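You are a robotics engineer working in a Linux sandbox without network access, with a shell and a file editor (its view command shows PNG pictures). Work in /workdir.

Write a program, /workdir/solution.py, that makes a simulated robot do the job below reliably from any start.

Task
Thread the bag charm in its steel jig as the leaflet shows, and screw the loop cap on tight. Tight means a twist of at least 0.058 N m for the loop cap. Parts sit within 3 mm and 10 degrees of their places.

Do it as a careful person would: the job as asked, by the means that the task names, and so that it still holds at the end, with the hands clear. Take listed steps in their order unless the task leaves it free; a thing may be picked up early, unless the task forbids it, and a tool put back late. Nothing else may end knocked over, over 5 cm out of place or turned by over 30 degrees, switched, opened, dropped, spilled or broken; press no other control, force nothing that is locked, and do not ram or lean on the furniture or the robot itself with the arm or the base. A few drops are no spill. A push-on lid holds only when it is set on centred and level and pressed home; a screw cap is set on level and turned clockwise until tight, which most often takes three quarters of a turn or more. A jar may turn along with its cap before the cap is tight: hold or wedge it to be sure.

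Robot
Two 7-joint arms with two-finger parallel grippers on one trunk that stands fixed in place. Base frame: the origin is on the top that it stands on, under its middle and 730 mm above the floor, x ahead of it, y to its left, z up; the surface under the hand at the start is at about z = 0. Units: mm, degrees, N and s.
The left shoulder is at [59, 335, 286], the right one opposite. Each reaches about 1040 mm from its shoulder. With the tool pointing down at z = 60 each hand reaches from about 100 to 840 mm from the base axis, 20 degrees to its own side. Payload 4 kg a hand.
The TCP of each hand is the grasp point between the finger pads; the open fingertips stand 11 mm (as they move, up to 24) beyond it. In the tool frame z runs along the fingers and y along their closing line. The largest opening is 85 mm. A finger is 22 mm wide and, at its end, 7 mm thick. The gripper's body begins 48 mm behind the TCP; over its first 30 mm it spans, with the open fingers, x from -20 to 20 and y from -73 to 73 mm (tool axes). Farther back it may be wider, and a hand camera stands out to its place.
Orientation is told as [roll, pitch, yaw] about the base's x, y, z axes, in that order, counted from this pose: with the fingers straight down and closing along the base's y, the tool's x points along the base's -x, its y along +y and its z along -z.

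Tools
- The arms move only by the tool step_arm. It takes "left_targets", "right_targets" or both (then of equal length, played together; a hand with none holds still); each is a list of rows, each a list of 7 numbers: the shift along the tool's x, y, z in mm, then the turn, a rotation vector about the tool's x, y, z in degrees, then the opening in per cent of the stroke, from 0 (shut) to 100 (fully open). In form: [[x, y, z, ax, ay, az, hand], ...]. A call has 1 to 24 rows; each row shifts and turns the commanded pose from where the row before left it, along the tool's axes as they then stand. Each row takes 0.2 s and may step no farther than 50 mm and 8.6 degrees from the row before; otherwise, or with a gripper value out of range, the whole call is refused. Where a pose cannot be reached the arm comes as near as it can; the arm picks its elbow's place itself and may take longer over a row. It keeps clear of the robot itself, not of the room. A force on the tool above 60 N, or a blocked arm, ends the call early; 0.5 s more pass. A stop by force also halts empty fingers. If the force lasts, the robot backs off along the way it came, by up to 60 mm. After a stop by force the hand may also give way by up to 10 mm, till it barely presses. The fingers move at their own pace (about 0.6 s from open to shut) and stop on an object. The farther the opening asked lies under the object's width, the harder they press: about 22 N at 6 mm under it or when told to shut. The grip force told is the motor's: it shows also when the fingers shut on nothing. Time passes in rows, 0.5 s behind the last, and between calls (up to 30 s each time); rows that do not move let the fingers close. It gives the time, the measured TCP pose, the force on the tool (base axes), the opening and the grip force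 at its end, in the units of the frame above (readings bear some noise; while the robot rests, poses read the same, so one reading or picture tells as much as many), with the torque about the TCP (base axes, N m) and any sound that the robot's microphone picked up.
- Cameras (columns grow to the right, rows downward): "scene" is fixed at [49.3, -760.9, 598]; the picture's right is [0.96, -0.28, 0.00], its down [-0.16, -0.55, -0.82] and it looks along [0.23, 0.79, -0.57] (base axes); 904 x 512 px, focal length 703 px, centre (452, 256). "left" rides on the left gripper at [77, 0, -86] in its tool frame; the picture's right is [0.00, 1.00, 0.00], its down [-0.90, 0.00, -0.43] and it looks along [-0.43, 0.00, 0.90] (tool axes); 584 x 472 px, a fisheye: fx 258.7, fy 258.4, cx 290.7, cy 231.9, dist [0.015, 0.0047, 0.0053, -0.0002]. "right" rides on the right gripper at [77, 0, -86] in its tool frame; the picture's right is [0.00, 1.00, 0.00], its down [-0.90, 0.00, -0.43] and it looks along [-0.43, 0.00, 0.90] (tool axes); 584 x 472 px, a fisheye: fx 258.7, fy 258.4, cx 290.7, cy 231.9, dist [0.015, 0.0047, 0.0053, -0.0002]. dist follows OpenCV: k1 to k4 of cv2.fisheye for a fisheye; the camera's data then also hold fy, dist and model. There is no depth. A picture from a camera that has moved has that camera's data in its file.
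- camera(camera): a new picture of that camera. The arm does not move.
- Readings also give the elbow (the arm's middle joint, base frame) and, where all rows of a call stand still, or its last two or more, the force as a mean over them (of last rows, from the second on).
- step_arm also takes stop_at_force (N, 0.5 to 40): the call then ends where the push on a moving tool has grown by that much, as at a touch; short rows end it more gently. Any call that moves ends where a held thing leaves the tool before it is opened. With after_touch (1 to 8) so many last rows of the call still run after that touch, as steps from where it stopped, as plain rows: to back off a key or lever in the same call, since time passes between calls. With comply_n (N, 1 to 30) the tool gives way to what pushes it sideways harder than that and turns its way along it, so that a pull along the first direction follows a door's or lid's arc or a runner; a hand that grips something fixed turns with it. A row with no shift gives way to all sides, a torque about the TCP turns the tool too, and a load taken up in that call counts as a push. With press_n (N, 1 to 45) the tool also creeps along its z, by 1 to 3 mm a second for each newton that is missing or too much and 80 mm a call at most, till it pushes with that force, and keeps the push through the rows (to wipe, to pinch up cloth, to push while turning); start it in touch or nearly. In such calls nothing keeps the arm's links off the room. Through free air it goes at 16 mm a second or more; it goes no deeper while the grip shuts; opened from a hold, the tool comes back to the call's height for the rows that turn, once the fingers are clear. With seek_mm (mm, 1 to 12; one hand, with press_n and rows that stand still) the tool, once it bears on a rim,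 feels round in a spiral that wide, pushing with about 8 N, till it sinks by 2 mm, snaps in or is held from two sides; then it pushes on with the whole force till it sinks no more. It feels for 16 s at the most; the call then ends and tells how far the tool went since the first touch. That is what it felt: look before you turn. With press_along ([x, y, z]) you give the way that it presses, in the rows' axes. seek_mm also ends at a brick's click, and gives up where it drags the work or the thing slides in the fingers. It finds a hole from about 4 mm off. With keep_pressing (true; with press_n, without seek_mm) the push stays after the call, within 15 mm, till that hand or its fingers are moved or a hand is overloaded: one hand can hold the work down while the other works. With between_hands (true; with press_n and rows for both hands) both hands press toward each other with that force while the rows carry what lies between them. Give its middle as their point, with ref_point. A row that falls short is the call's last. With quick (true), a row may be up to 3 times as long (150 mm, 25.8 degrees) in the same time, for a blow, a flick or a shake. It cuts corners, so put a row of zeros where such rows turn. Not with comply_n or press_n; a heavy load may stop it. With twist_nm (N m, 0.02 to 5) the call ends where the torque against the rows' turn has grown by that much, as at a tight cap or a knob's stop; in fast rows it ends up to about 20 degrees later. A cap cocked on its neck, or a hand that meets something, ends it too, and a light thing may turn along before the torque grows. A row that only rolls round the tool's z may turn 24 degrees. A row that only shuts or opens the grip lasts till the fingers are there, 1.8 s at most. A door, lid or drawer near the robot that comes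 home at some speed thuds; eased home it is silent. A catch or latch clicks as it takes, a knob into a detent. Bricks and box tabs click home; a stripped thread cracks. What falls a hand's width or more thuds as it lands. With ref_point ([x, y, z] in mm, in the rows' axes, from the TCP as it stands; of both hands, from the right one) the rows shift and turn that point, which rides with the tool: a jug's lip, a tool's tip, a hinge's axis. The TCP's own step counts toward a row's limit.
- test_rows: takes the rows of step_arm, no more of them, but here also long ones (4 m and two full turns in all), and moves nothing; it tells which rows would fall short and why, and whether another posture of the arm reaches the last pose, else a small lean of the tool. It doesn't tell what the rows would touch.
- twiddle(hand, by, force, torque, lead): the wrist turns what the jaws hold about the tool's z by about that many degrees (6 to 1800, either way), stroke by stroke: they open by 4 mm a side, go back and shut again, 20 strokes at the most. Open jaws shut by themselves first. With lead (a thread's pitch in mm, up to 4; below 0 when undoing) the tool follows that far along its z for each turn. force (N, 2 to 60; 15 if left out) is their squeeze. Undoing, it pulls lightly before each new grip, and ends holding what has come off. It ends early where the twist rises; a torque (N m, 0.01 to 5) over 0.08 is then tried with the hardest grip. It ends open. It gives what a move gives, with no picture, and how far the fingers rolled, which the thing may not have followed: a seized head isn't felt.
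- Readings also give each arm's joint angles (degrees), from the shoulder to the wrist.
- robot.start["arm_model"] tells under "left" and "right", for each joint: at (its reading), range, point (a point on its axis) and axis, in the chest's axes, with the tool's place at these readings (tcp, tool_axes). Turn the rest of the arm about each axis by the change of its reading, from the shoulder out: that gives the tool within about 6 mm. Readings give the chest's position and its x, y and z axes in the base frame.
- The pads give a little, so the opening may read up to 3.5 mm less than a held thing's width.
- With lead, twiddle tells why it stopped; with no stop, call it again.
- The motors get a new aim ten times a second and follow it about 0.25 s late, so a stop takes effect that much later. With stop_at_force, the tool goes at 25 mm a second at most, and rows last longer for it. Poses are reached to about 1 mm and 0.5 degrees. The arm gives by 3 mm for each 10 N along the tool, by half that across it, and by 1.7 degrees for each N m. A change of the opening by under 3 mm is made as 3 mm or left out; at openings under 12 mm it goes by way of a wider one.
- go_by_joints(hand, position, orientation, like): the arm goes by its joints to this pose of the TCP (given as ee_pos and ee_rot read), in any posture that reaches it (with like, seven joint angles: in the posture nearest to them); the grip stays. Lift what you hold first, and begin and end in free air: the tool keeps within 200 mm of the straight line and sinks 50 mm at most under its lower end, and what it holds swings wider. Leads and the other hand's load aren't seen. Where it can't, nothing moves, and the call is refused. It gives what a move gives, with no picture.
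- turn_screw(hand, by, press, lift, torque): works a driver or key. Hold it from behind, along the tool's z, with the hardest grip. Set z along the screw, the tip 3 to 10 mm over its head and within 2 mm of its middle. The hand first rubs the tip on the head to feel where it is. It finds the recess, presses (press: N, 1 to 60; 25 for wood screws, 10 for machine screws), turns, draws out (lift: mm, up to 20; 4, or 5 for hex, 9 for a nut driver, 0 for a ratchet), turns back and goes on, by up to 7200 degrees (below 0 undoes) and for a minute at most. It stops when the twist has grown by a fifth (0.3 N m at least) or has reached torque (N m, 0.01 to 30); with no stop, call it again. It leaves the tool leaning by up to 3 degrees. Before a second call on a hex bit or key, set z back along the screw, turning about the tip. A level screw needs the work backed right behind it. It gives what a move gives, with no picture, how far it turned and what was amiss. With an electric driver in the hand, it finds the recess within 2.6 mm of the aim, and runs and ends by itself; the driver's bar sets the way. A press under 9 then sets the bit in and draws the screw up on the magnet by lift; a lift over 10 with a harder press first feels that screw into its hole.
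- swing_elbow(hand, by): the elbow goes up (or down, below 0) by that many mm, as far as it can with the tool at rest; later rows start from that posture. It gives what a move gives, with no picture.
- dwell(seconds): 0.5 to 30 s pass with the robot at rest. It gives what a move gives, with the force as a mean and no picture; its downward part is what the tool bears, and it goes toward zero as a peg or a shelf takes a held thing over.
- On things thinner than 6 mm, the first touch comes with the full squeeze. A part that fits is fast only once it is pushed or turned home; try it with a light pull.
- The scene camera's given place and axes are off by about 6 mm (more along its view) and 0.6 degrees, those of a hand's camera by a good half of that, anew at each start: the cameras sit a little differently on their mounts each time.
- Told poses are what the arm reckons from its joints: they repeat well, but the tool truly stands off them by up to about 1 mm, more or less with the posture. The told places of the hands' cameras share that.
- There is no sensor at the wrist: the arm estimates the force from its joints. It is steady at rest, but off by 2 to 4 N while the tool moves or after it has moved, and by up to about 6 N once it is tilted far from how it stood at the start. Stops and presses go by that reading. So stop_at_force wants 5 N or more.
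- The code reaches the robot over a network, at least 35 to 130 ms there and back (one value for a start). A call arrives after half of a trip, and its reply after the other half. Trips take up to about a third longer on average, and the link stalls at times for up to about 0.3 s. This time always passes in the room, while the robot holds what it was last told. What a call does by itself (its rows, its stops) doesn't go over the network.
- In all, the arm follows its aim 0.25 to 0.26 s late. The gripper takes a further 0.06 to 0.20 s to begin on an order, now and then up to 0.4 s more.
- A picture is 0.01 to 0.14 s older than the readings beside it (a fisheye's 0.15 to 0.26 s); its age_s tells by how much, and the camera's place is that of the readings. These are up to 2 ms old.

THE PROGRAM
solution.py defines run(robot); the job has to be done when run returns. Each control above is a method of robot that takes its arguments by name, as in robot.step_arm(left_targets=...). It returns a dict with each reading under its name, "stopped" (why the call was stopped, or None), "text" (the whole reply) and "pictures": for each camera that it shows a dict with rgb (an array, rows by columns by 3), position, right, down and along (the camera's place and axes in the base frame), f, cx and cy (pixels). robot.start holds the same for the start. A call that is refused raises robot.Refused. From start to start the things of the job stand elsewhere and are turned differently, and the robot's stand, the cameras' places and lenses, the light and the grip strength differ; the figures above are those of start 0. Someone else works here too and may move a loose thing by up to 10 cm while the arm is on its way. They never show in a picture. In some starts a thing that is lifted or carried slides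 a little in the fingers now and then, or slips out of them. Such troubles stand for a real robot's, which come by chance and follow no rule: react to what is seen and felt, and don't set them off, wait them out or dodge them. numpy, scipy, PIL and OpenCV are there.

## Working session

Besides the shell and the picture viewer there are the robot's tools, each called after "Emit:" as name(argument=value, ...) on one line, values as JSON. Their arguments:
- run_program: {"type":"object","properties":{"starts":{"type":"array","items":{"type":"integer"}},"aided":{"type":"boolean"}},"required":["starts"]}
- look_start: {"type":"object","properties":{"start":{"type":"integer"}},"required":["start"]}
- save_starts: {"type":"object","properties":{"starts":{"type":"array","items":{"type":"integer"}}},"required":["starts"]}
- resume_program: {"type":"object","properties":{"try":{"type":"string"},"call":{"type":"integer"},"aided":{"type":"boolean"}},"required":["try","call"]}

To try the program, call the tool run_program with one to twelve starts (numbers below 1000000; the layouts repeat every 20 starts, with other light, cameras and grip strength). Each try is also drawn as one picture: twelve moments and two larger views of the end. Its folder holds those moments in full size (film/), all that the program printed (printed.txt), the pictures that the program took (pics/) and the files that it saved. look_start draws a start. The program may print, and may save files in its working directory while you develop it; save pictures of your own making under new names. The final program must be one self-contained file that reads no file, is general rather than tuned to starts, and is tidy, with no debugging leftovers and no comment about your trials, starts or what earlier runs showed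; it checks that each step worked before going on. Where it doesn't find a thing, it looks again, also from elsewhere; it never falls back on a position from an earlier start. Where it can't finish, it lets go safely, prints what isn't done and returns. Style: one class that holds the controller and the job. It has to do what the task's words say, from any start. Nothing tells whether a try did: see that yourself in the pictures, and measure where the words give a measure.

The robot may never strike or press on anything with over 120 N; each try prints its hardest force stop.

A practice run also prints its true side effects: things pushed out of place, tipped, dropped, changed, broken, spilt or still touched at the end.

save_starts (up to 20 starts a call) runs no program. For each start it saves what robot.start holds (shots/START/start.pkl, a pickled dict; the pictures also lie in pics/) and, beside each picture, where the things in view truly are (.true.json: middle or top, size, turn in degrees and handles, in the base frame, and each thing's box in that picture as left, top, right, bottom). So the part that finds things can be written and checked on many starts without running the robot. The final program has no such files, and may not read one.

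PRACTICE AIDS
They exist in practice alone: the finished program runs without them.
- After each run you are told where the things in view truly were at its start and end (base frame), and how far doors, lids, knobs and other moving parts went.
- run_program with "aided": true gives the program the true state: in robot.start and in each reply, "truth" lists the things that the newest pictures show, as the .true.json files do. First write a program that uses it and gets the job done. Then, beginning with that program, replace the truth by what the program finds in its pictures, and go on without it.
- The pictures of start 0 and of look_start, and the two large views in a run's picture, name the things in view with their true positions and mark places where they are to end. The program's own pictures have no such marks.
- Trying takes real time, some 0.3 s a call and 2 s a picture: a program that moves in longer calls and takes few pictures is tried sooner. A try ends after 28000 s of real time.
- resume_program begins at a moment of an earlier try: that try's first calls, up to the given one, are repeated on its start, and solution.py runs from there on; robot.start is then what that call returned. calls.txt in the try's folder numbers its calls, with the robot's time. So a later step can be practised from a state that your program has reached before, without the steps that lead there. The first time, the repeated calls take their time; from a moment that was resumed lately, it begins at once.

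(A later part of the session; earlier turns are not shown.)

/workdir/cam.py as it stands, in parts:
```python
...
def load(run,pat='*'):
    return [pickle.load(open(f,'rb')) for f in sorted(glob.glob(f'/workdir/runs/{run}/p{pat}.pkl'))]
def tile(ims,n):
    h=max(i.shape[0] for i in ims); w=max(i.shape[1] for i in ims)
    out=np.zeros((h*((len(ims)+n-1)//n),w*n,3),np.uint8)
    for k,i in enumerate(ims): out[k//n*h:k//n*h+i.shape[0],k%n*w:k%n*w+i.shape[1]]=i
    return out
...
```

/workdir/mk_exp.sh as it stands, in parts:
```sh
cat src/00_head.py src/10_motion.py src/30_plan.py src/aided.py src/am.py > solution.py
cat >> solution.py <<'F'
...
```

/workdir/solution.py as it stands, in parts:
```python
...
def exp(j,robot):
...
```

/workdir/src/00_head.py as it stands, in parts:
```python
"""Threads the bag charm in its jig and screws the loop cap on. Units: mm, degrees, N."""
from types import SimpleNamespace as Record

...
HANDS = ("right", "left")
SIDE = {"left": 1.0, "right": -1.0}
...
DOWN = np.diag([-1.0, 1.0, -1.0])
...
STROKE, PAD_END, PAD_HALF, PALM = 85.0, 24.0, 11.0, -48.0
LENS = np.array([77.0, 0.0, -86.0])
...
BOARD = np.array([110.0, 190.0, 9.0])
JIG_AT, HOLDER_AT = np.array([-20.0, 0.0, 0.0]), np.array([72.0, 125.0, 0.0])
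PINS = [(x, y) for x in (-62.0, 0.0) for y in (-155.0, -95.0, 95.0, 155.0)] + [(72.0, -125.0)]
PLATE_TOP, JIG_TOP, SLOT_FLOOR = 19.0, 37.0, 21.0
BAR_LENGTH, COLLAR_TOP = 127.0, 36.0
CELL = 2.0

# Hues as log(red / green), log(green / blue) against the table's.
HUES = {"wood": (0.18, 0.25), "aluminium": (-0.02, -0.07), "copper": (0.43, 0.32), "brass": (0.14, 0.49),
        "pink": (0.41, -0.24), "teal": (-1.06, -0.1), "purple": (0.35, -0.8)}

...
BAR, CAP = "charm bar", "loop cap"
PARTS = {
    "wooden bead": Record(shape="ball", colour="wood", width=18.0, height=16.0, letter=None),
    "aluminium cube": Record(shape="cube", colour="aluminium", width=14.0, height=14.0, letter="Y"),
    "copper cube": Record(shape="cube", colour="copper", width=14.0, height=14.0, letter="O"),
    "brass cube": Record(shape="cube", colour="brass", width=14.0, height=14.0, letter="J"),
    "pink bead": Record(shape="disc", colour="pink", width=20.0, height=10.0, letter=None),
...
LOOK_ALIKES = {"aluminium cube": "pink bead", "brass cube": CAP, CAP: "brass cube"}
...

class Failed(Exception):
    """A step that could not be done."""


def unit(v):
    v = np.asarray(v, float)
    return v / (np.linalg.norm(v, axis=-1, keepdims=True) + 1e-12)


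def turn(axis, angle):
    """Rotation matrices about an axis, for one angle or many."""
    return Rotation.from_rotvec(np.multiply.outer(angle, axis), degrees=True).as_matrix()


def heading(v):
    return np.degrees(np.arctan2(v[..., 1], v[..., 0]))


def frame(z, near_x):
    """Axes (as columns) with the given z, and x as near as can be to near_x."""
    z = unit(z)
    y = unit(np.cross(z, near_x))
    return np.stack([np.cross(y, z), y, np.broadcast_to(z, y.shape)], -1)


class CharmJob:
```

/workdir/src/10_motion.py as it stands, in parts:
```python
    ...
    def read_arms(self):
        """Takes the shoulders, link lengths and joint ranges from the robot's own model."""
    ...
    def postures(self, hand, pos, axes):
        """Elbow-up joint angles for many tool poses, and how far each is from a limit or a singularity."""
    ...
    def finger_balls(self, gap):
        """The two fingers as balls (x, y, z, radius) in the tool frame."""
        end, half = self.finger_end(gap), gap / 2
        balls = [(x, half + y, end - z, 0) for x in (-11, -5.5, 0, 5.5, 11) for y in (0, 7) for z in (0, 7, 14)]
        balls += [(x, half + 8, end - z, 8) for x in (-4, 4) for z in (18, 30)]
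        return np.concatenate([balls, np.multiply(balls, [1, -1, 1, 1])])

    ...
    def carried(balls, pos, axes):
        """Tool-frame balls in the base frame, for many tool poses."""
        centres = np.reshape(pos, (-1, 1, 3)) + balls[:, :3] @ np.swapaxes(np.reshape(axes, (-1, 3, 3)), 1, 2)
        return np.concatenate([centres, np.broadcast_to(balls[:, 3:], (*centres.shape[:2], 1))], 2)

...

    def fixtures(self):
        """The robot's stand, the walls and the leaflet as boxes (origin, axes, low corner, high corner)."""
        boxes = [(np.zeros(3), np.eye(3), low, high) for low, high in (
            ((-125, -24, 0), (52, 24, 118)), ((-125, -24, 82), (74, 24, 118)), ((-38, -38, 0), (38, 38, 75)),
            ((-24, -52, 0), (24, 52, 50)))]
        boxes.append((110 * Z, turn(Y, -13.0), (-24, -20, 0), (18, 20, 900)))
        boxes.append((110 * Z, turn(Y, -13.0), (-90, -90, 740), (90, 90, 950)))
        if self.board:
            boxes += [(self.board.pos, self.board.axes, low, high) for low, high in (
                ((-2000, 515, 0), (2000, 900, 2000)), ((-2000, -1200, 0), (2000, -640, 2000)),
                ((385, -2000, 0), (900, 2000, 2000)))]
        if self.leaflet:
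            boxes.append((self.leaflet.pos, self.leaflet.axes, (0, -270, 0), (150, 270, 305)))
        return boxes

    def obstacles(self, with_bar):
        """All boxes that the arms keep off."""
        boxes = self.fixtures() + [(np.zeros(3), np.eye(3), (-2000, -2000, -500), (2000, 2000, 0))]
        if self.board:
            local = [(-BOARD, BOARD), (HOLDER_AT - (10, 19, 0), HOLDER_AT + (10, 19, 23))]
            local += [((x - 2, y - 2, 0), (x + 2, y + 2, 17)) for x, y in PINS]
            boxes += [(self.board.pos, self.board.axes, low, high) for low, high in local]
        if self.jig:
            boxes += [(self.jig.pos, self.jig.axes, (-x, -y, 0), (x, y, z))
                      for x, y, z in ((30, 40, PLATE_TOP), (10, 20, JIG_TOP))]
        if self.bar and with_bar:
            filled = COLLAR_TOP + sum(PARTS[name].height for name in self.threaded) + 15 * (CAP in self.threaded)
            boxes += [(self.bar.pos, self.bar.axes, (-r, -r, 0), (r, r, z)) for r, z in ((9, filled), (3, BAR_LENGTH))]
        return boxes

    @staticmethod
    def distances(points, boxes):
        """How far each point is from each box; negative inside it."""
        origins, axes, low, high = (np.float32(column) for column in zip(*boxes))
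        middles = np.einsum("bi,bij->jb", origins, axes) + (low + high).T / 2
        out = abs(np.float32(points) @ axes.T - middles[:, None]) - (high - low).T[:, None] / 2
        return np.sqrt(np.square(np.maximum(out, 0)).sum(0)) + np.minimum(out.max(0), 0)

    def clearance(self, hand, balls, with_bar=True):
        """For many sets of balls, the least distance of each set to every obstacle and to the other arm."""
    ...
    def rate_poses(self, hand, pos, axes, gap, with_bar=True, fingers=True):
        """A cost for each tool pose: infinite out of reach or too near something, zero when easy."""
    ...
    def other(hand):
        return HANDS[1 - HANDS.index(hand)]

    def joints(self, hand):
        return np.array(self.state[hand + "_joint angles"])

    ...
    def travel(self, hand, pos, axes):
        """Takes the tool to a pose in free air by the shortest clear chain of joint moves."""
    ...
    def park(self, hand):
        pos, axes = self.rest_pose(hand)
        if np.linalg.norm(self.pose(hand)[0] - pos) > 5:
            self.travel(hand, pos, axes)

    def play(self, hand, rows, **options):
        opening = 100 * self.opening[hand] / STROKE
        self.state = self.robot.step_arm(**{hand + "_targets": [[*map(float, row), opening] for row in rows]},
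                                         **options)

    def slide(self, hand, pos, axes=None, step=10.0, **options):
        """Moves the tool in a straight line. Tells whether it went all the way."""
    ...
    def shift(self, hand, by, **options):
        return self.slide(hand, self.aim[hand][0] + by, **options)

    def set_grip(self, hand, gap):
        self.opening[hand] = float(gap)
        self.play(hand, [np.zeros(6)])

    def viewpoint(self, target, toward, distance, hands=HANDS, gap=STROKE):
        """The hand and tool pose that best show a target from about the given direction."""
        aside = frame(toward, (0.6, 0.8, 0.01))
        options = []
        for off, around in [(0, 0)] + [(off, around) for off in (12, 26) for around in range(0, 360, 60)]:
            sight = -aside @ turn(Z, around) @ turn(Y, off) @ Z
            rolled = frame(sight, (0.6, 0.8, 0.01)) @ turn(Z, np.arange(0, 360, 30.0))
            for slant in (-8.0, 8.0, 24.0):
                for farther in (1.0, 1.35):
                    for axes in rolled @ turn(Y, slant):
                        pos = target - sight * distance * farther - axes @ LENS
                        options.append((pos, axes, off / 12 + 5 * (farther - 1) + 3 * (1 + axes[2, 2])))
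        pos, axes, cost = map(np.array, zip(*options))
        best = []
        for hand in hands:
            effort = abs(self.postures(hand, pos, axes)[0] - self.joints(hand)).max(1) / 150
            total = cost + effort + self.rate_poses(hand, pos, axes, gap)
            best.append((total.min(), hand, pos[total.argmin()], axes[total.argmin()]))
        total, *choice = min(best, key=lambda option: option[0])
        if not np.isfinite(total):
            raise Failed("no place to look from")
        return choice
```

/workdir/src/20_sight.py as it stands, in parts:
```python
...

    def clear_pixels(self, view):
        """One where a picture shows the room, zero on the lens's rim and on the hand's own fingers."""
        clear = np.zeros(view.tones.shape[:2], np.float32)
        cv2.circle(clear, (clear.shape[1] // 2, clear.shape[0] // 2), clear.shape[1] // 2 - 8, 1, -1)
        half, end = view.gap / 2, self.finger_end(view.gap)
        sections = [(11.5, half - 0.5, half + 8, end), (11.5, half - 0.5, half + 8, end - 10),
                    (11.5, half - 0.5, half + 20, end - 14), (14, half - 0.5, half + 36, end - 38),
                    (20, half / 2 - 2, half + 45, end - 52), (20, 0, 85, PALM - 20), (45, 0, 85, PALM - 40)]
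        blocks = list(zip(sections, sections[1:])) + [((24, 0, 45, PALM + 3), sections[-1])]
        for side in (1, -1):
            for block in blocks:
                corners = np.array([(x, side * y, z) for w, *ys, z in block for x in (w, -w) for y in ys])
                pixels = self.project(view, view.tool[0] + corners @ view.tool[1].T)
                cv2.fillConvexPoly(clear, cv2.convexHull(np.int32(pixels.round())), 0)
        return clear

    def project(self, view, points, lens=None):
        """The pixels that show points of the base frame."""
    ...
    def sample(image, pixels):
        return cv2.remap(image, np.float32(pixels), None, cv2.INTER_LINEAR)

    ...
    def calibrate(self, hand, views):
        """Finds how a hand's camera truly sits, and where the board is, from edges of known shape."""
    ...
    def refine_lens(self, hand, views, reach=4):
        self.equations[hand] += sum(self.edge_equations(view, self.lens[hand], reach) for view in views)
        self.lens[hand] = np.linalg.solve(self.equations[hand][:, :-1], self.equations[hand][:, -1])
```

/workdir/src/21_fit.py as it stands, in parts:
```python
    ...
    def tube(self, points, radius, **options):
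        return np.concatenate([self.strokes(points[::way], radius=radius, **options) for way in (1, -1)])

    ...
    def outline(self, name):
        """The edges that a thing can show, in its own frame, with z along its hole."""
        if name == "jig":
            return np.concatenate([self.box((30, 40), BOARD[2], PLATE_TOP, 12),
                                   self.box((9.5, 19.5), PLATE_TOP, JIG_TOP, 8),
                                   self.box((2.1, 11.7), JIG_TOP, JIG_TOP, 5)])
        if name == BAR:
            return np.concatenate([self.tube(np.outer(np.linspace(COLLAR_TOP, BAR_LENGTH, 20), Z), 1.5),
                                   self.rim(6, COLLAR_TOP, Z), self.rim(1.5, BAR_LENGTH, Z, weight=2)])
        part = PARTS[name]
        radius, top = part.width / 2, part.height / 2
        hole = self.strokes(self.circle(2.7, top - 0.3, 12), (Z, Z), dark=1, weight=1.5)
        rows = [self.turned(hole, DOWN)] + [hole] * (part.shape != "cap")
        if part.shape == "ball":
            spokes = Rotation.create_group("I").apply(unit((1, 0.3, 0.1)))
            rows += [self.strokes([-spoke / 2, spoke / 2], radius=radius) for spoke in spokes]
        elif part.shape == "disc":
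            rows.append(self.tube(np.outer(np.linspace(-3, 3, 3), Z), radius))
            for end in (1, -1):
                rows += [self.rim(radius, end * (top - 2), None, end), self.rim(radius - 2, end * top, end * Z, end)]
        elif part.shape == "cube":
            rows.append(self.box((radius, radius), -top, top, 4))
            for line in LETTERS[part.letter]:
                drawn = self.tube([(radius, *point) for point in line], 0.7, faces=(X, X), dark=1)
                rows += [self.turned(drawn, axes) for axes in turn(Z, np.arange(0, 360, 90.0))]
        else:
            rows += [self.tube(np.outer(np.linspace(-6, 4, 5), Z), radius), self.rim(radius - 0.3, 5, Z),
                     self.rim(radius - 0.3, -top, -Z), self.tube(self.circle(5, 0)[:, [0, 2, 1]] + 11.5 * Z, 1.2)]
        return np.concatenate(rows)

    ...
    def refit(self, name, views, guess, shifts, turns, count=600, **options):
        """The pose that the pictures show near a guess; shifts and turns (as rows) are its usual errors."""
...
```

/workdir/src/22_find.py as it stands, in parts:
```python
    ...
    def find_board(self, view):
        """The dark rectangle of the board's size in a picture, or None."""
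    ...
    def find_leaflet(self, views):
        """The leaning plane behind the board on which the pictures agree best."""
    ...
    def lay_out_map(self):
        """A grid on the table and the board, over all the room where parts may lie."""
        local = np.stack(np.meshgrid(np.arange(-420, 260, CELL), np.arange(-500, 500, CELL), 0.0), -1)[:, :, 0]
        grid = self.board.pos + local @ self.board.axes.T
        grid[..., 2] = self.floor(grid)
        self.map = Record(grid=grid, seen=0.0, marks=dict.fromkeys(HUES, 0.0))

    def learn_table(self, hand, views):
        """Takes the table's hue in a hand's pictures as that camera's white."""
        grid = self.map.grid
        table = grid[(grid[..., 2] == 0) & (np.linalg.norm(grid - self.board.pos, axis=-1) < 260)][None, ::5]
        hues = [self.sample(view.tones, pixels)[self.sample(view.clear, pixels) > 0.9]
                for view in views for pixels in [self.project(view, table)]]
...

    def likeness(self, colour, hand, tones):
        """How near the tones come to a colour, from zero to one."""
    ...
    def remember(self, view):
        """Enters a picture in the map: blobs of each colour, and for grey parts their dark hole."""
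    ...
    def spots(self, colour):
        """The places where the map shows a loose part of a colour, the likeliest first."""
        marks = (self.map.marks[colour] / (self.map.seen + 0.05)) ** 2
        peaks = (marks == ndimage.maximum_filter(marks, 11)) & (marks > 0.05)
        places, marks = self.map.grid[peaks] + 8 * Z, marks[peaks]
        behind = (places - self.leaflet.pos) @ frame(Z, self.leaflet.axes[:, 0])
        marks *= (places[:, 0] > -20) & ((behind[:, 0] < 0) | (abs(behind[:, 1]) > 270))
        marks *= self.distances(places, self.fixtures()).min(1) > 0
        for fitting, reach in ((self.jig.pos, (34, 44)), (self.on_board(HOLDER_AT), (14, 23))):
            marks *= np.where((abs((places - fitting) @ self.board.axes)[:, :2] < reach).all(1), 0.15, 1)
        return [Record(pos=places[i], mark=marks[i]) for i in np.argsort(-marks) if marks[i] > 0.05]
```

```bash
cd /workdir && python3 - <<'E'
s=open('src/10_motion.py').read()
a=s.index('    def viewpoint(')
s=s[:a]+'''    def easiest(self, hand, pos, axes, cost=0.0):
        """Of many tool poses the one that costs least with the way to it, or None."""
        pos, axes = np.array(pos), np.array(axes)
        effort = abs(self.postures(hand, pos, axes)[0] - self.joints(hand)).max(1) / 150
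        cost = cost + effort + self.rate_poses(hand, pos, axes, self.opening[hand])
        return (pos[cost.argmin()], axes[cost.argmin()]) if np.isfinite(cost.min()) else None
'''
open('src/10_motion.py','w').write(s)

s=open('src/20_sight.py').read()
a=s.index('    def clear_pixels(')
s=s[:a]+'''    def look(self, hand, target, toward, distance, camera_side=(0, 0, 0)):
        """A picture of a target from about the given direction, in a list that is empty if out of reach."""
        self.park(self.other(hand))
        aside, options = frame(toward, (0.6, 0.8, 0.01)), []
        for off, around in [(0, 0)] + [(off, around) for off in (12, 26) for around in range(0, 360, 60)]:
            sight = -aside @ turn(Z, around) @ turn(Y, off) @ Z
            rolled = frame(sight, (0.6, 0.8, 0.01)) @ turn(Z, np.arange(0, 360, 30.0))
            for slant in (-8.0, 8.0, 24.0):
                for farther in (1.0, 1.35):
                    for axes in rolled @ turn(Y, slant):
                        cost = off / 12 + 5 * farther + 3 * axes[2, 2] - 3 * axes[:, 0] @ camera_side
                        options.append((target - sight * distance * farther - axes @ LENS, axes, cost))
        pose = self.easiest(hand, *map(np.array, zip(*options)))
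        if pose is None:
            return []
        self.travel(hand, *pose)
        return [self.snap(hand)]

'''+s[a:]
open('src/20_sight.py','w').write(s)

s=open('src/21_fit.py').read()
old=s[s.index('        if name == BAR:'):s.index('        part = PARTS[name]\n        radius')]
new='''        if name == BAR:
            bare = np.outer(np.linspace(self.filled() + 1, BAR_LENGTH, 20), Z)
            rows = [self.tube(bare, 1.6), self.rim(1.6, BAR_LENGTH, Z), self.rim(6, COLLAR_TOP, Z)]
            return np.concatenate(rows[:2 if self.threaded else 3])
'''
s=s.replace(old,new)
open('src/21_fit.py','w').write(s)

s=open('src/10_motion.py').read()
s=s.replace("""            filled = COLLAR_TOP + sum(PARTS[name].height for name in self.threaded) + 15 * (CAP in self.threaded)
            boxes += [(self.bar.pos, self.bar.axes, (-r, -r, 0), (r, r, z)) for r, z in ((9, filled), (3, BAR_LENGTH))]
""","""            boxes += [(self.bar.pos, self.bar.axes, (-r, -r, 0), (r, r, z))
                      for r, z in ((9, self.filled() + 15 * (CAP in self.threaded)), (3, BAR_LENGTH))]
""")
s=s.replace('''    def fixtures(self):''','''    def filled(self):
        """How far up from its foot the bar is covered."""
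        return COLLAR_TOP + sum(PARTS[name].height for name in self.threaded)

    def fixtures(self):''')
open('src/10_motion.py','w').write(s)

s=open('src/22_find.py').read()
s=s.replace("""        for fitting, reach in ((self.jig.pos, (34, 44)), (self.on_board(HOLDER_AT), (14, 23))):
            marks *= np.where((abs((places - fitting) @ self.board.axes)[:, :2] < reach).all(1), 0.15, 1)
""","""        fittings = [(self.jig.pos, (34, 44), 0.15), (self.on_board(HOLDER_AT), (14, 23), 0.15)]
        for middle, reach, share in fittings + [(self.on_board((x, y, 0)), (4, 4), 0.3) for x, y in PINS]:
            marks *= np.where((abs((places - middle) @ self.board.axes)[:, :2] < reach).all(1), share, 1)
""")
s+='''
    def look_around(self):
        """Pictures of the whole work area by both hands, from different heights and sides."""
        return [view for hand in HANDS for x, y, distance, (ahead, aside) in (
                    (50, 200, 320, (1, 0)), (-40, 240, 250, (0, -1)), (-50, 0, 230, (0, 1)), (-150, 150, 310, (-1, 0)))
                for view in self.look(hand, self.on_board((x, y * SIDE[hand], 0)), Z, distance,
                                      (ahead, aside * SIDE[hand], 0))]

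    def look_closely(self, hand, place):
        """Pictures of a place from three sides, which also go into the map and the lens's fit."""
        self.set_grip(hand, STROKE)
        first = self.random.uniform(-15, 15) + 180 * (place[0] > 250)
        views = [view for way in turn(Z, first + np.array([-120, 0, 120]))
                 for view in self.look(hand, place, way @ (0.6, 0, 0.8), 150)]
        for view in views:
            self.refine_lens(hand, [view])
            self.remember(view)
        return views

    def shows(self, name, views, found):
        """Whether a fitted outline is plain to see, and filled with the part's colour."""
        inside = found.pos + 5 * Rotation.create_group("I").apply(unit((1, 0.3, 0.1)))[None]
        alike = [self.likeness(PARTS[name].colour, view.hand, self.sample(view.tones, self.project(view, inside)))
                 for view in views]
        found.alike = np.mean(alike)
        return found.mark > 0.7 and np.mean(alike) > 0.15

    def locate(self, name):
        """The pose of a loose part, and the hand that has seen it."""
        colour = PARTS[name].colour
        for _ in range(2):
            tried = []
            for _ in range(5):
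                places = [spot.pos for spot in self.spots(colour)
                          if all(np.linalg.norm(spot.pos - place) > 10 for place in tried)]
                if not places:
                    break
                tried.append(places[0])
                hand = "left" if places[0][1] > 0 else "right"
                views = self.look_closely(hand, places[0])
                near = [spot.pos for spot in self.spots(colour) if np.linalg.norm(spot.pos - places[0]) < 25]
                if near and len(views) > 1:
                    found = self.fit_part(name, views, near[0])
                    rival = self.fit_part(LOOK_ALIKES[name], views, near[0]).mark if name in LOOK_ALIKES else 0
                    if found.mark > rival and self.shows(name, views, found):
                        return found, hand
            for view in self.look_around():
                self.remember(view)
        raise Lost(f"the {name} is nowhere to be seen")
'''
open('src/22_find.py','w').write(s)

s=open('src/00_head.py').read()
s=s.replace('''class Failed(Exception):
    """A step that could not be done."""
''','''class Failed(Exception):
    """A step that did not work."""


class Lost(Exception):
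    """A thing that cannot be found."""
''')
open('src/00_head.py','w').write(s)
E
cat > src/30_plan.py <<'E'

    # ------------------------------------------------------------------ planning grasps

    def floor(self, pos):
        """The height of what a part at this place lies on."""
        on_board = (abs((pos - self.board.pos) @ self.board.axes)[..., :2] < BOARD[:2]).all(-1)
        on_plate = (abs((pos - self.jig.pos) @ self.jig.axes)[..., :2] < (30, 40)).all(-1)
        return np.where(on_plate, PLATE_TOP, np.where(on_board, BOARD[2], 0.0))

    def clutter(self, but):
        """The places of all loose parts on the map but the one at the given place."""
        places = [spot.pos for colour in HUES for spot in self.spots(colour)
                  if spot.mark > 0.2 and np.linalg.norm(spot.pos - but) > 13]
        return np.array(places + [-1000 * Z])

    def closing_lines(self, part, thing):
        """The lines along which the fingers can close on a part, each with the part's width there."""
        axis = thing.axes[:, 2]
        if part.shape == "cube":
            lines = [sign * thing.axes[:, i] for i in (0, 1) for sign in (1, -1) if abs(thing.axes[2, i]) < 0.75]
        elif abs(axis[2]) > 0.97:
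            lines = (thing.axes @ turn(Z, np.arange(0, 360, 15.0)))[:, :, 0]
        else:
            lines = turn(axis, np.array([0, 180, 20, -20, 160, 200.0])) @ unit(np.cross(axis, Z))
        by_its_ends = part.shape != "cap" and abs(axis[2]) < 0.5
        return [(line, part.width) for line in lines] + [(axis, part.height), (-axis, part.height)] * int(by_its_ends)

    def grasps(self, name, thing):
        """The ways to take a part with the fingers clear of all else; seat is the part's place in the tool."""
        part, found = PARTS[name], []
        rise = np.clip(thing.pos[2] - self.floor(thing.pos), 5.0, 9.0) - 1.8
        for line, width in self.closing_lines(part, thing):
            plumb = unit(line * line[2] - Z)
            for pitch in (0.0, 7.0, -7.0, 15.0, -15.0, 30.0, -30.0, 45.0, -45.0, 55.0, -55.0):
                axes = frame(plumb, np.cross(line, plumb)) @ turn(Y, pitch)
                sin, cos = np.sin(np.radians(abs(pitch))), np.cos(np.radians(pitch))
                inward = 6 * max(1 - abs(pitch) / 45, 0)
                for less, aside, spare in product((0.0, 1.5, 3.0), (0.0, 7.0, -7.0)[:1 if pitch else 3], (16.0, 6.0)):
                    depth = (rise - less - inward * sin) / (sin + cos)
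                    across = (PAD_HALF - depth - inward) * -np.sign(axes[2, 0]) if pitch else aside
                    seat = np.array([across, 0.0, PAD_END - depth])
                    cost = (pitch / 35) ** 2 + less / 1.5 + abs(aside) / 7 + (16 - spare) / 8 + 6 * abs(line[2])
                    if depth >= (2.5 if part.shape == "ball" else 1.0):
                        found.append(Record(pos=thing.pos - axes @ seat, axes=axes, seat=seat, cost=cost,
                                            width=width, gap=width + spare))
        balls = {(width, gap): np.concatenate([self.finger_balls(gap + 1), self.finger_balls(width)])
                 for width, gap in {(grasp.width, grasp.gap) for grasp in found}}
        swept = np.concatenate([self.carried(balls[grasp.width, grasp.gap], grasp.pos, grasp.axes) for grasp in found])
        room = self.clearance(HANDS[0], swept)[:, :-1].min(1)
        loose = np.min([(np.linalg.norm(swept[..., :3] - place, axis=2) - swept[..., 3]).min(1)
                        for place in self.clutter(thing.pos + 5 * (name == CAP) * thing.axes[:, 2])], 0)
        for grasp, distance in zip(found, loose):
            grasp.cost += max(15 - distance, 0) ** 2 / 4
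        return [grasp for grasp, free in zip(found, room) if free > 1.2]

    def seat_on_bar(self, name):
        """Where the next part's middle belongs."""
        return self.jig.pos + Z * (SLOT_FLOOR + self.filled() + PARTS[name].height / 2)

    def best_delivery(self, hand, name, held):
        """The cost and tool axes of the best way down the bar for a part with this pose in the tool."""
        part = PARTS[name]
        yaws = np.arange(0, 360, 90.0 if part.shape == "cube" else 10.0)
        goals = self.jig.axes @ turn(Z, yaws)
        cost = (((yaws - LOOP_YAW + 90) % 180 - 90) / 15) ** 2 * (name == CAP)
        if part.shape in ("ball", "disc") or part.letter == "O":
            goals, cost = np.concatenate([goals, goals @ DOWN]), np.tile(cost, 2)
        axes = goals @ held.axes.T
        cost = np.minimum(cost, 6) + (np.degrees(np.arccos(np.clip(-axes[:, 2, 2], -1, 1))) / 35) ** 2
        axes, cost = axes[axes[:, 2, 2] < -0.3], cost[axes[:, 2, 2] < -0.3]
        if not len(axes):
            return np.inf, None
        for centre in (self.jig.pos + (SLOT_FLOOR + BAR_LENGTH + 35) * Z, self.seat_on_bar(name)):
            cost += self.rate_poses(hand, centre - axes @ held.pos, axes, part.width + 16, with_bar=False) / 2
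        return cost.min(), axes[cost.argmin()]

    def plan_pick(self, name, thing, hands, whim):
        """The grasp that is best for both taking a part and threading it; whim varies the choice."""
        grasps, plans = self.grasps(name, thing), [Record(cost=np.inf)]
        pos, axes = np.array([grasp.pos for grasp in grasps]), np.array([grasp.axes for grasp in grasps])
        for hand in hands if grasps else ():
            reach = np.max([self.rate_poses(hand, place, axes, PARTS[name].width + 16, fingers=False)
                            for place in (pos, pos - 35 * axes[:, :, 2], pos + 25 * Z)], axis=0)
            deliveries = {}
            for grasp, cost in zip(grasps, reach):
                if np.isfinite(cost):
                    held = Record(pos=grasp.seat, axes=grasp.axes.T @ thing.axes)
                    key = tuple(np.round(held.axes[:, 2] * 12))
                    if key not in deliveries:
                        deliveries[key] = min(self.best_delivery(hand, name, held)[0], DETOUR)
                    cost += grasp.cost + deliveries[key] + whim * self.random.random()
                    plans.append(Record(**{**vars(grasp), "cost": cost}, hand=hand))
        return min(plans, key=lambda plan: plan.cost)

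    def plan_set_down(self, hand, name, held, origin):
        """The tool pose that lays a held part on a free place, upright or else handy for the next grasp."""
        part = PARTS[name]
        places = self.map.grid[::15, ::15].reshape(-1, 3)
        local = abs((places - self.board.pos) @ self.board.axes)[:, :2]
        free = (abs((local - BOARD[:2]).max(1)) > 28) & (local < (200, 290)).all(1)
        free &= self.distances(places + 40 * Z, self.obstacles(True)).min(1) > 39
        free &= np.linalg.norm(places[:, None] - self.clutter(origin), axis=2).min(1) > 55
        places = sorted(places[free], key=lambda place: np.linalg.norm(place - self.on_board((-30, 215 * SIDE[hand], 0))))
        lying = turn(X, 90.0) @ turn(Z, np.arange(0, 360, 30.0))
        ways_up = {"cube": Rotation.create_group("O").as_matrix(), "cap": lying}.get(part.shape, [np.eye(3), DOWN, *lying])
        tips, options = self.finger_balls(self.gap(hand)), []
        for way_up, yaw in product(ways_up, range(0, 90 if part.shape == "cube" else 360, 30)):
            goal = turn(Z, float(yaw)) @ way_up
            axes, top = goal @ held.axes.T, goal[:, 2]
            if part.shape in ("ball", "disc") or part.letter == "O":
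                top = top * np.sign(top @ (0, SIDE[hand], 1))
            rest = (part.height if abs(top[2]) > 0.5 else part.width) / 2
            hanging = (tips[:, 3] - (tips[:, :3] - held.pos) @ axes[2]).max() + 1.5
            cost = -12 * top[2] - 5 * top[1] * SIDE[hand] + 3 * axes[2, 2] + max(hanging - rest, 0) / 3
            if axes[2, 2] < -0.4:
                options += [(place + max(rest + 0.5, hanging) * Z - axes @ held.pos, axes, cost + rank / 3)
                            for rank, place in enumerate(places[:12])]
        if options:
            pos, axes, cost = map(np.array, zip(*options))
            cost += self.rate_poses(hand, pos, axes, part.width + 16, fingers=False)
            if np.isfinite(cost.min()):
                return pos[cost.argmin()], axes[cost.argmin()]
        raise Failed(f"no place to lay the {name} down")
E
cat > src/40_job.py <<'E'

    # ------------------------------------------------------------------ the job

    def __init__(self, robot):
        self.robot, self.state = robot, robot.start
        self.random = np.random.default_rng(0)
        self.read_arms()
        self.aim = {hand: self.pose(hand) for hand in HANDS}
        self.opening = dict.fromkeys(HANDS, STROKE)
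        self.load = dict.fromkeys(HANDS, EMPTY)
        self.lens = dict.fromkeys(HANDS, np.zeros(6))
        self.equations, self.table_hue, self.threaded = {}, {}, []
        self.board = self.jig = self.bar = self.leaflet = self.map = None

    def survey(self):
        """Finds the board, the leaflet and the jig, fits both cameras and maps the loose parts."""
        for hand in HANDS:
            self.park(hand)
        views = [self.snap(hand) for hand in HANDS]
        self.board = next(filter(None, map(self.find_board, views)), None)
        for hand in HANDS:
            if not self.board:
                views += self.look(hand, 290 * X, Z, 480)
                self.board = self.find_board(views[-1])
        if not self.board:
            raise Lost("the work board is nowhere to be seen")
        self.find_leaflet(views)
        self.bar = Record(pos=self.on_board(HOLDER_AT + BOARD[2] * Z), axes=self.board.axes)
        views += self.look_around()
        own = {hand: [view for view in views if view.hand == hand] for hand in HANDS}
        for hand in HANDS:
            self.calibrate(hand, own[hand])
        x, y, yaw = np.mean([self.lens[hand][6:9] for hand in HANDS], 0)
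        self.board = Record(pos=np.array([x, y, 0]), axes=turn(Z, yaw))
        self.jig = self.refit("jig", views[2:], Record(pos=self.on_board(JIG_AT), axes=self.board.axes),
                              [2 * X, 2 * Y], [3 * Z])
        if self.jig.mark < 0.8:
            raise Lost("the jig is not on the work board")
        self.lay_out_map()
        for hand in HANDS:
            self.learn_table(hand, own[hand])
        for view in views:
            self.remember(view)

    def sight_bar(self, hand, pos, axes):
        """Pictures from both sides of a tool pose; the tool ends at that pose."""
        views = []
        for side in (1, -1):
            reaches = np.array([65.0, 45.0, 25.0, 0.0])
            place = self.easiest(hand, pos + side * np.outer(reaches, axes[:, 1]), [axes] * 4, -reaches / 10)
            if not place:
                raise Failed("the bar is out of reach")
            self.travel(hand, *place)
            views.append(self.snap(hand))
        self.travel(hand, pos, axes)
        return views

    def fit_bar(self, views, foot):
        return self.refit(BAR, views, Record(pos=foot, axes=self.jig.axes), [0.1 * X, 0.1 * Y], [0.6 * X, 0.8 * Y])

    def fit_jig(self, views):
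        found = self.refit("jig", views, self.jig, [0.7 * X, 0.7 * Y], [Z])
        if found.mark > 1.1:
            self.jig = found

    def keep_hold(self, hand):
        if self.gap(hand) < 1.5:
            raise Failed("the part has slipped from the fingers")

    def feel_in(self, hand, pos, depth, play, doubt):
        """Lowers the held thing from over the tool place at which it meets its mate, and tries round about
        until it sinks in. Play is how far off it may be, doubt how far off it likely is along the tool's x and y."""
        cell = play / 3
        offsets = cell * np.stack(np.meshgrid(*[np.arange(-16, 17)] * 2, 0), -1)[:, :, 0]
        level = frame(Z, np.cross(self.aim[hand][1][:, 1], Z))
        chance = (1 + (((offsets @ level)[..., :2] / doubt) ** 2).sum(-1)) ** -2
        rim, lag = pos[2], np.zeros(3)
        for _ in range(12):
            offset = offsets.reshape(-1, 3)[ndimage.gaussian_filter(chance, 1.7, mode="constant").argmax()]
            self.slide(hand, np.array([*(pos + offset - lag)[:2], rim + 5]), step=5)
            self.shift(hand, -(depth + 9) * Z, step=1, stop_at_force=6)
            self.keep_hold(hand)
            reached = self.pose(hand)[0]
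            if reached[2] < rim - depth:
                return
            if reached[2] > rim + depth / 2:
                chance, rim = np.sqrt(chance), reached[2]
            lag = (lag + reached - self.aim[hand][0]) / 2
            chance *= 1 - 0.95 * np.exp(-(np.linalg.norm((offsets + pos - reached)[..., :2], axis=-1) / play) ** 4)
            self.slide(hand, np.array([*self.aim[hand][0][:2], rim + 5]), step=5)
        raise Failed("it does not go in")

    def stand_bar(self):
        """Takes the bar from its holder by the tip and stands its tag in the jig's slot."""
        foot, grip = self.on_board(HOLDER_AT + BOARD[2] * Z), (BAR_LENGTH - 6) * Z
        places = [base + grip + lift * Z for base in (foot, self.jig.pos + SLOT_FLOOR * Z) for lift in (0, 50)]
        hand, axes = min(product(HANDS, self.board.axes @ turn(Z, np.array([90.0, -90.0])) @ DOWN),
                         key=lambda way: self.rate_poses(way[0], places, [way[1]] * 4, 30, with_bar=False).sum())
        self.park(self.other(hand))
        self.set_grip(hand, 40)
        self.fit_jig(self.sight_bar(hand, self.jig.pos + 100 * Z, axes))
        self.bar = self.fit_bar(self.sight_bar(hand, places[1], axes), foot)
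        if self.bar.mark < 0.6:
            raise Lost("the bar is not in its holder")
        if not self.slide(hand, foot + self.bar.axes @ grip * (0, 1, 1), stop_at_force=8):
            raise Failed("something is in the way of the fingers")
        self.set_grip(hand, 0)
        self.keep_hold(hand)
        hanging = (self.bar.pos - self.pose(hand)[0]) @ axes
        self.shift(hand, 45 * Z, step=6)
        self.bar = None
        axes = self.jig.axes @ self.board.axes.T @ axes
        mouth = self.jig.pos + JIG_TOP * Z - axes @ hanging
        self.slide(hand, mouth + 17 * Z, axes, step=15)
        self.keep_hold(hand)
        self.feel_in(hand, mouth, 6.0, 0.8, (0.8, 0.8))
        self.slide(hand, mouth - (JIG_TOP - SLOT_FLOOR + 4) * Z, step=1.5, stop_at_force=6)
        self.set_grip(hand, 40)
        self.shift(hand, 50 * Z)
        self.bar = Record(pos=self.jig.pos + SLOT_FLOOR * Z, axes=self.jig.axes)
        if self.fit_bar([self.snap(hand)], self.bar.pos).mark < 0.6:
            raise Lost("the bar does not stand in the jig")

    def pick(self, name, whim):
        """Takes up a loose part. Gives the hand, the part's pose in the tool, and where it lay."""
        thing, hand = self.locate(name)
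        grasp = self.plan_pick(name, thing, [hand], whim)
        if grasp.cost > 3:
            self.park(hand)
            grasp = self.plan_pick(name, thing, HANDS, whim)
        if np.isinf(grasp.cost):
            raise Failed("there is no room for the fingers")
        hand, axes = grasp.hand, grasp.axes
        self.set_grip(hand, grasp.gap)
        self.travel(hand, grasp.pos - 30 * axes[:, 2], axes)
        view = self.snap(hand)
        seen = self.refit(name, [view], thing, [0.5 * X, 0.5 * Y], [1.5 * Z], behind_fingers=False)
        if not self.shows(name, [view], seen) or np.linalg.norm(seen.pos - thing.pos) > 3:
            self.remember(view)
            raise Failed("it no longer lies where it was seen")
        goal = seen.pos - axes @ grasp.seat
        self.slide(hand, goal - 20 * axes[:, 2])
        self.slide(hand, goal, step=3, stop_at_force=8)
        if np.linalg.norm(self.pose(hand)[0] - goal) > 2.5:
            raise Failed("something is in the way of the fingers")
        self.set_grip(hand, 0)
        if not -3.5 < self.gap(hand) - grasp.width < 2:
            raise Failed("the fingers have not closed on it squarely")
        pos, axes = self.pose(hand)
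        held = Record(pos=(seen.pos - pos) @ axes * (1, 0, 1), axes=grasp.axes.T @ thing.axes)
        self.load[hand] = np.array([[*held.pos, 12]])
        self.shift(hand, 25 * Z)
        self.keep_hold(hand)
        return hand, held, seen.pos

    def fit_held(self, name, views, held):
        """How a part sits in the fingers, by pictures from that hand."""
        pos, axes = views[0].tool
        views = [Record(**{**vars(views[0]), "tones": view.tones}) for view in views]
        turns = [5 * axes[:, 1]] + [4 * axes[:, 0], 4 * axes[:, 2]] * (PARTS[name].shape == "ball")
        found = self.refit(name, views, Record(pos=pos + axes @ held.pos, axes=axes @ held.axes),
                           [0.6 * axes[:, 0], 0.5 * axes[:, 2]], turns, behind_fingers=False)
        return Record(pos=(found.pos - pos) @ axes, axes=axes.T @ found.axes, mark=found.mark)

    def set_down(self, hand, name, held, origin):
        pos, axes = self.plan_set_down(hand, name, held, origin)
        self.travel(hand, pos + 25 * Z, axes)
        self.slide(hand, pos, step=3, stop_at_force=6)
        self.let_go(hand)
        self.remember(self.snap(hand))

    def let_go(self, hand):
        """Opens the fingers and draws them back."""
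        self.set_grip(hand, min(self.gap(hand) + 14, STROKE))
        self.load[hand] = EMPTY
        self.shift(hand, -35 * self.aim[hand][1][:, 2])

    def deliver(self, hand, name, held):
        """Brings a held part over the bar's tip, down to its seat, and lets it go there."""
        part = PARTS[name]
        axes = self.best_delivery(hand, name, held)[1]
        high = self.jig.pos + (SLOT_FLOOR + BAR_LENGTH + 33) * Z
        views = self.sight_bar(hand, high - axes @ held.pos, axes)
        self.keep_hold(hand)
        self.fit_jig(views)
        bar = self.fit_bar(views, self.jig.pos + SLOT_FLOOR * Z)
        held = self.fit_held(name, views, held)
        hole = axes @ held.axes[:, 2]
        slant = np.degrees(np.cross(hole * np.sign(hole[2]), Z))
        if np.linalg.norm(slant) > 6:
            axes = turn(slant, 1.0) @ axes
            self.slide(hand, high - axes @ held.pos, axes)
        tip = bar.pos + BAR_LENGTH * bar.axes[:, 2]
        self.feel_in(hand, tip + part.height / 2 * Z - axes @ held.pos, 2.8 if name == CAP else 5.0, 1.3, (1.3, 0.8))
        upright = -axes[2, 2]
        place = self.seat_on_bar(name) + (1 + 7 * np.sqrt(1 - upright ** 2)) * Z
        place[2] = max(place[2], tip[2] - (held.pos[2] - PALM - 3) / upright)
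        if name == CAP:
            place[2] = (self.aim[hand][0] + axes @ held.pos)[2]
        for _ in range(3):
            if self.slide(hand, place - axes @ held.pos, step=4, stop_at_force=8):
                break
        self.set_grip(hand, part.width + 14)
        self.load[hand] = EMPTY
        self.slide(hand, high + 5 * Z - axes @ held.pos)

    def seated(self, hand, name):
        """Whether a part is seen at its seat on the bar."""
        views = [self.snap(hand)]
        guess = Record(pos=self.seat_on_bar(name) + 3 * (name == CAP) * Z, axes=self.jig.axes)
        found = self.refit(name, views, guess, [0.8 * X, 0.8 * Y, 0.3 * Z], [(40 if name == CAP else 5) * Z],
                           behind_fingers=False)
        return self.shows(name, views, found)

    def thread(self, name):
        """Puts the next part on the bar, trying anew after each mishap."""
        for attempt in range(8):
            try:
                hand, held, origin = self.pick(name, whim=attempt / 2)
                if self.best_delivery(hand, name, held)[0] > DETOUR:
                    self.set_down(hand, name, held, origin)
                    continue
                try:
                    self.deliver(hand, name, held)
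                except Failed:
                    self.keep_hold(hand)
                    self.shift(hand, 20 * Z)
                    self.set_down(hand, name, held, origin)
                    raise
                if self.seated(hand, name):
                    self.threaded.append(name)
                    return
                raise Failed("it is not on the bar")
            except Failed as mishap:
                print(f"{name}: {mishap}")
                self.clear_hands()
        raise Failed(f"the {name} could not be threaded")

    def clear_hands(self):
        for hand in HANDS:
            if self.pose(hand)[0][2] < 200:
                self.let_go(hand)
            self.load[hand] = EMPTY

    def hold_jig(self, hand):
        """Presses the jig's plate down with shut fingers."""
        side = SIDE[hand]
        spot = self.jig.pos + self.jig.axes @ (12, 30 * side, PLATE_TOP)
        axes = np.array([turn(Z, swing * side) @ turn(Y, lean) @ turn(Z, roll) @ DOWN
                         for swing in range(40, 120, 10) for lean in (50.0, 60.0) for roll in (90.0, 270.0)])
        self.set_grip(hand, 3)
        pose = self.easiest(hand, spot + 25 * Z - PAD_END * axes[:, :, 2], axes)
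        if not pose:
            raise Failed("the jig is out of reach")
        self.travel(hand, *pose)
        if self.shift(hand, -28 * Z, step=2, stop_at_force=8):
            raise Failed("the fingers have not met the jig")
        self.play(hand, [np.zeros(6)] * 5, press_n=15, press_along=(-Z @ pose[1]).tolist(), keep_pressing=True)

    def tighten_cap(self):
        """Screws the cap down from above while the other hand holds the jig."""
        hand = "left" if self.jig.pos[1] > 0 else "right"
        holder = self.other(hand)
        self.park(hand)
        self.hold_jig(holder)
        self.set_grip(hand, 34)
        grip = self.jig.pos + (SLOT_FLOOR + BAR_LENGTH + 20) * Z
        axes = turn(Z, np.arange(0, 360, 30.0)) @ DOWN
        roll = self.postures(hand, [grip] * 12, axes)[0][:, 6]
        pose = self.easiest(hand, [grip + 35 * Z] * 12, axes, abs(roll) / 30)
        if not pose:
            raise Failed("the cap is out of reach")
        self.travel(hand, *pose)
        self.slide(hand, grip, step=4, stop_at_force=8)
        for _ in range(3):
            self.state = self.robot.twiddle(hand=hand, by=1800, lead=0.7, torque=0.12)
            if "twist" in (self.state["stopped"] or ""):
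                break
        else:
            raise Failed("the cap does not get tight")
        self.aim = {each: self.pose(each) for each in HANDS}
        self.let_go(hand)
        self.shift(holder, 20 * Z)

    def work(self):
        try:
            self.survey()
            self.stand_bar()
            for name in PARTS:
                self.thread(name)
            self.tighten_cap()
            print("The charm is threaded and its cap is tight.")
        except (Failed, Lost, self.robot.Refused) as problem:
            print(f"Not done: {problem}. On the bar: {', '.join(self.threaded) or 'nothing'}.")
            self.clear_hands()
        for hand in sorted(HANDS, key=lambda hand: -self.pose(hand)[0][2]):
            self.park(hand)
E
cat > src/50_run.py <<'E'


def run(robot):
    CharmJob(robot).work()
E
python3 - <<'E'
s=open('/workdir/src/00_head.py').read()
s=s.replace("from types import","from itertools import product\nfrom types import")
s=s.replace("CELL = 2.0\n","CELL = 2.0\nLOOP_YAW = 90.0 + 50.0\nDETOUR = 12.0\nEMPTY = np.zeros((0, 4))\n")
open('/workdir/src/00_head.py','w').write(s)
E
cat > src/dev.py <<'E'


import contextlib, pickle, time, traceback


class Spy:
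    def __init__(self, robot):
        self.r = robot; self.start = robot.start; self.Refused = robot.Refused; self.T = {}; self.n = 0; self.fresh = set()
        self.upd(robot.start)

    def upd(self, r):
        self.fresh = {t['name'] for t in r.get('truth') or []}
        for t in r.get('truth') or []: self.T[t['name']] = t

    def __getattr__(self, k):
        def call(**kw):
            r = getattr(self.r, k)(**kw); self.n += 1; self.upd(r)
            if k == 'camera': self.pic = r
            st = r.get('stopped')
            if st and 'as much as was asked' not in st: print('   STOP', self.n, k, st[:120])
            if r.get('heard'): print('   HEARD', self.n, r['heard'])
            if k == 'twiddle': print('   twiddle', self.n, [l for l in r['text'].splitlines() if not l.startswith(('left', 'right', 'chest', 'time'))], r[kw['hand'] + '_joint angles'])
            return r
        return call


class Dev(CharmJob):
    KEEP = True

    def log(self, *a):
        print('%d %.0f' % (self.robot.n, self.state['time_s']), *a)

    def tr(self, name):
        t = self.robot.T.get(name)
        if not t: return None, ''
        c = np.array(t['centre']); y = np.radians(t['yaw'])
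        if name == CAP: c = c - 6 * (np.array([np.sin(y), -np.cos(y), 0]) if t['tilt'] > 45 else Z)
        return c, '%sT yaw %d tilt %d' % ('' if name in self.robot.fresh else 'old', t['yaw'], t['tilt'])

    def desc(self, name, f):
        c, s = self.tr(name)
        return '%s m %.2f tilt %.0f yaw %.0f err %s %s' % (f.pos, getattr(f, 'mark', 0), np.degrees(np.arccos(np.clip(f.axes[2, 2], -1, 1))), heading(f.axes[:, 0]), None if c is None else f.pos - c, s)

    def snap(self, hand):
        v = super().snap(hand); v.n = self.robot.n
        if self.KEEP:
            r = self.robot.pic; d = dict(r['pictures'][hand]); d['truth'] = r.get('truth'); d['cam'] = hand
            d['tag'] = [f.name for f in traceback.extract_stack() if f.name not in ('snap', 'look', '<listcomp>', 'wrapped')][-1]
            d['last'] = {k: x for k, x in self.state.items() if k not in ('pictures', 'truth')}
            d['job'] = {k: (vars(x) if isinstance(x, Record) else x) for k, x in vars(self).items() if k in ('lens', 'board', 'jig', 'bar', 'leaflet', 'table_hue', 'threaded', 'equations', 'aim', 'opening')}
            d['rgb'] = cv2.imencode('.png', np.asarray(d['rgb']))[1]
            pickle.dump(d, open(f'p{v.n:04d}_{d["tag"]}.pkl', 'wb'))
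        return v

    def survey(self):
        super().survey(); self.log('survey board', self.board.pos, 'jig', self.jig.pos, '%.2f' % self.jig.mark, [self.lens[h][6:8] for h in HANDS])

    def fit_part(self, name, views, near):
        f = super().fit_part(name, views, near); self.log('  fit', name, [v.n for v in views], self.desc(name, f)); return f

    def shows(self, name, views, found):
        ok = super().shows(name, views, found)
        self.log('  shows', traceback.extract_stack()[-2].name, ok, 'col %.2f' % found.alike, self.desc(name, found) if len(views) == 1 or not ok else ''); return ok

    def fit_bar(self, views, foot):
        f = super().fit_bar(views, foot); c, s = self.tr(BAR)
        self.log('  bar tip', (f.axes[:, 2] * 127)[:2], 'm %.2f' % f.mark, 'jig', self.jig.pos[:2], '%.1f' % heading(self.jig.axes[:, 0]), '%.2f' % self.jig.mark, c, s); return f

    def plan_pick(self, *a):
        t = time.time(); g = super().plan_pick(*a)
        self.log('  plan %.1f' % g.cost, *((g.hand, 'seat', g.seat, 'z', g.axes[:, 2], 'gap', g.gap) if np.isfinite(g.cost) else ()), '%.1fs' % (time.time() - t)); return g

    def fit_held(self, name, views, held):
        f = super().fit_held(name, views, held); c, s = self.tr(name); p, A = views[-1].tool
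        self.log('  held', held.pos, '->', f.pos, 'turn', Rotation.from_matrix(f.axes @ held.axes.T).as_rotvec(degrees=True), 'm %.2f' % f.mark, 'true', None if c is None else (c - p) @ A, s)
        if self.KEEP: pickle.dump((name, [v.n for v in views], vars(held)), open(f'h{views[0].n:04d}.pkl', 'wb'))
        return f

    def feel_in(self, hand, pos, *a):
        self.pecks = []; self.peck_at = pos
        try: super().feel_in(hand, pos, *a)
        finally: self.log('  pecks', *self.pecks); self.pecks = None

    pecks = None

    def keep_hold(self, hand):
        if self.pecks is not None: self.pecks.append(self.pose(hand)[0] - self.peck_at)
        super().keep_hold(hand)

    def set_down(self, hand, name, *a):
        super().set_down(hand, name, *a); self.log('  SETDOWN', self.tr(name), self.aim[hand][1][:, 2])

    def thread(self, name):
        self.log('==', name); super().thread(name)

    def tighten_cap(self):
        self.log('== tighten', self.tr(CAP)); super().tighten_cap(); self.log('tight', self.tr(CAP))


def run(robot):
    np.set_printoptions(precision=1, suppress=True, linewidth=250)
    with open('log.txt', 'w', buffering=1) as f, contextlib.redirect_stdout(f):
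        j = Dev(Spy(robot)); t = time.process_time()
        try: j.work()
        except Exception: traceback.print_exc(file=f)
        j.log('END cpu %.0f' % (time.process_time() - t))
E
cat > mk.sh <<'E'
cd /workdir; cat src/[0-4]*.py src/dev.py > solution.py; python3 -m py_compile solution.py
E
sh mk.sh; cat fake.py | head -60; df -h /workdir | tail -1; du -sh runs
```

```text
import numpy as np, pickle, sys, time, os
from tr import truth
class Fake:
    class Refused(Exception): pass
    def __init__(s,i):
        s.start=pickle.load(open(f'/workdir/shots/{i}/start.pkl','rb')); s.start['truth']=list(truth(i).values()); s.st=dict(s.start); s.calls=0
    def go_by_joints(s,hand,position,orientation,like):
        s.st=dict(s.st); s.st[hand+'_ee_pos']=position; s.st[hand+'_ee_rot']=orientation; s.st['time_s']+=abs(np.array(like)-s.st[hand+'_joint angles']).max()/22+1; s.st[hand+'_joint angles']=like; s.calls+=1; return s.st
    def step_arm(s,**k):
        import solution as S
        s.st=dict(s.st); s.calls+=1
        for h in S.HANDS:
            if h+'_targets' in k:
                s.job.state=s.st; p,R=s.job.pose(h)
                for r in k[h+'_targets']: p=p+R@r[:3]; R=R@S.turn(np.array(r[3:6]),1.0)
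                s.st[h+'_ee_pos']=p.tolist(); s.st[h+'_ee_rot']=S.Rotation.from_matrix(R@S.DOWN).as_euler('xyz',degrees=True).tolist(); s.st[h+'_finger_gap']=r[6]*.85
                s.st[h+'_joint angles']=s.job.postures(h,p,R)[0][0].tolist()
        return s.st
/dev/vda        252G  2.6G   79G   4% /
1.2G	runs
```

Emit:
run_program(starts=[1,0], aided=true)

```text
start 1: the program ran to its end; ended at 1059 s after 474 calls; force stops 0; side effects: none; picture: runs/014_start1/film.png
truly, at the start (base frame, mm): charm bar middle [328.0, 116.0, 72.0], turned -90.0 degrees; wooden bead middle [92.0, 93.0, 8.0], turned -48.0 degrees; aluminium cube middle [186.0, 226.0, 7.0], turned 134.0 degrees; copper cube middle [266.0, 168.0, 16.0], turned -124.0 degrees; brass cube middle [92.0, -27.0, 7.0], turned 78.0 degrees; pink bead middle [56.0, -226.0, 5.0], turned 33.0 degrees; teal bead middle [45.0, 117.0, 8.0], turned -112.0 degrees; loop cap middle [292.0, 69.0, 16.0], turned -68.0 degrees; leaflet middle [499.0, -6.0, 133.0], turned -90.0 degrees; beading jig middle [236.0, -9.0, 23.0], turned -90.0 degrees; black work board middle [256.0, -9.0, 12.0], turned -90.0 degrees; purple bead middle [194.0, -104.0, 17.0], turned -90.0 degrees; white bead middle [256.0, -164.0, 14.0], turned -90.0 degrees
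truly, at the end (base frame, mm): charm bar middle [235.0, -9.0, 84.0], turned -90.0 degrees; wooden bead middle [235.0, -9.0, 65.0], turned -149.0 degrees; aluminium cube middle [234.0, -9.0, 80.0], turned 90.0 degrees; copper cube middle [234.0, -9.0, 94.0], turned -1.0 degrees; brass cube middle [92.0, -27.0, 7.0], turned 78.0 degrees; pink bead middle [56.0, -226.0, 5.0], turned 33.0 degrees; teal bead middle [45.0, 117.0, 8.0], turned -112.0 degrees; loop cap middle [292.0, 69.0, 16.0], turned -68.0 degrees

start 0: the program ran to its end; ended at 1118 s after 464 calls; force stops 0; side effects: none; picture: runs/014_start0/film.png
truly, at the start (base frame, mm): charm bar middle [428.0, 116.0, 72.0], turned -90.0 degrees; wooden bead middle [361.0, -302.0, 8.0], turned -68.0 degrees; aluminium cube middle [227.0, 44.0, 7.0], turned -106.0 degrees; copper cube middle [184.0, 20.0, 7.0], turned -119.0 degrees; brass cube middle [168.0, -154.0, 7.0], turned -13.0 degrees; pink bead middle [413.0, 10.0, 14.0], turned -158.0 degrees; teal bead middle [202.0, -85.0, 8.0], turned -151.0 degrees; loop cap middle [294.0, 60.0, 16.0], turned 34.0 degrees; leaflet middle [618.0, -32.0, 133.0], turned -91.0 degrees; white bead middle [356.0, -164.0, 14.0], turned -90.0 degrees; blue cloth middle [451.0, -468.0, 16.0], its own corners [[498.0, -569.0, 5.0], [446.0, -472.0, 1.0], [360.0, -358.0, 1.0], [518.0, -488.0, 1.0]], 26% lying open; black work board middle [356.0, -9.0, 12.0], turned -90.0 degrees; beading jig middle [336.0, -9.0, 23.0], turned -90.0 degrees; purple bead middle [294.0, -104.0, 17.0], turned -90.0 degrees
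truly, at the end (base frame, mm): charm bar middle [336.0, -12.0, 84.0], turned -90.0 degrees; wooden bead middle [336.0, -12.0, 65.0], turned -37.0 degrees; aluminium cube middle [336.0, -12.0, 80.0], turned -90.0 degrees; copper cube middle [337.0, -12.0, 94.0], turned 0.0 degrees; brass cube middle [337.0, -12.0, 108.0], turned -1.0 degrees; pink bead middle [337.0, -12.0, 120.0], turned 114.0 degrees; teal bead middle [337.0, -12.0, 132.0], turned 169.0 degrees; loop cap middle [336.0, -12.0, 153.0], turned 105.0 degrees
```

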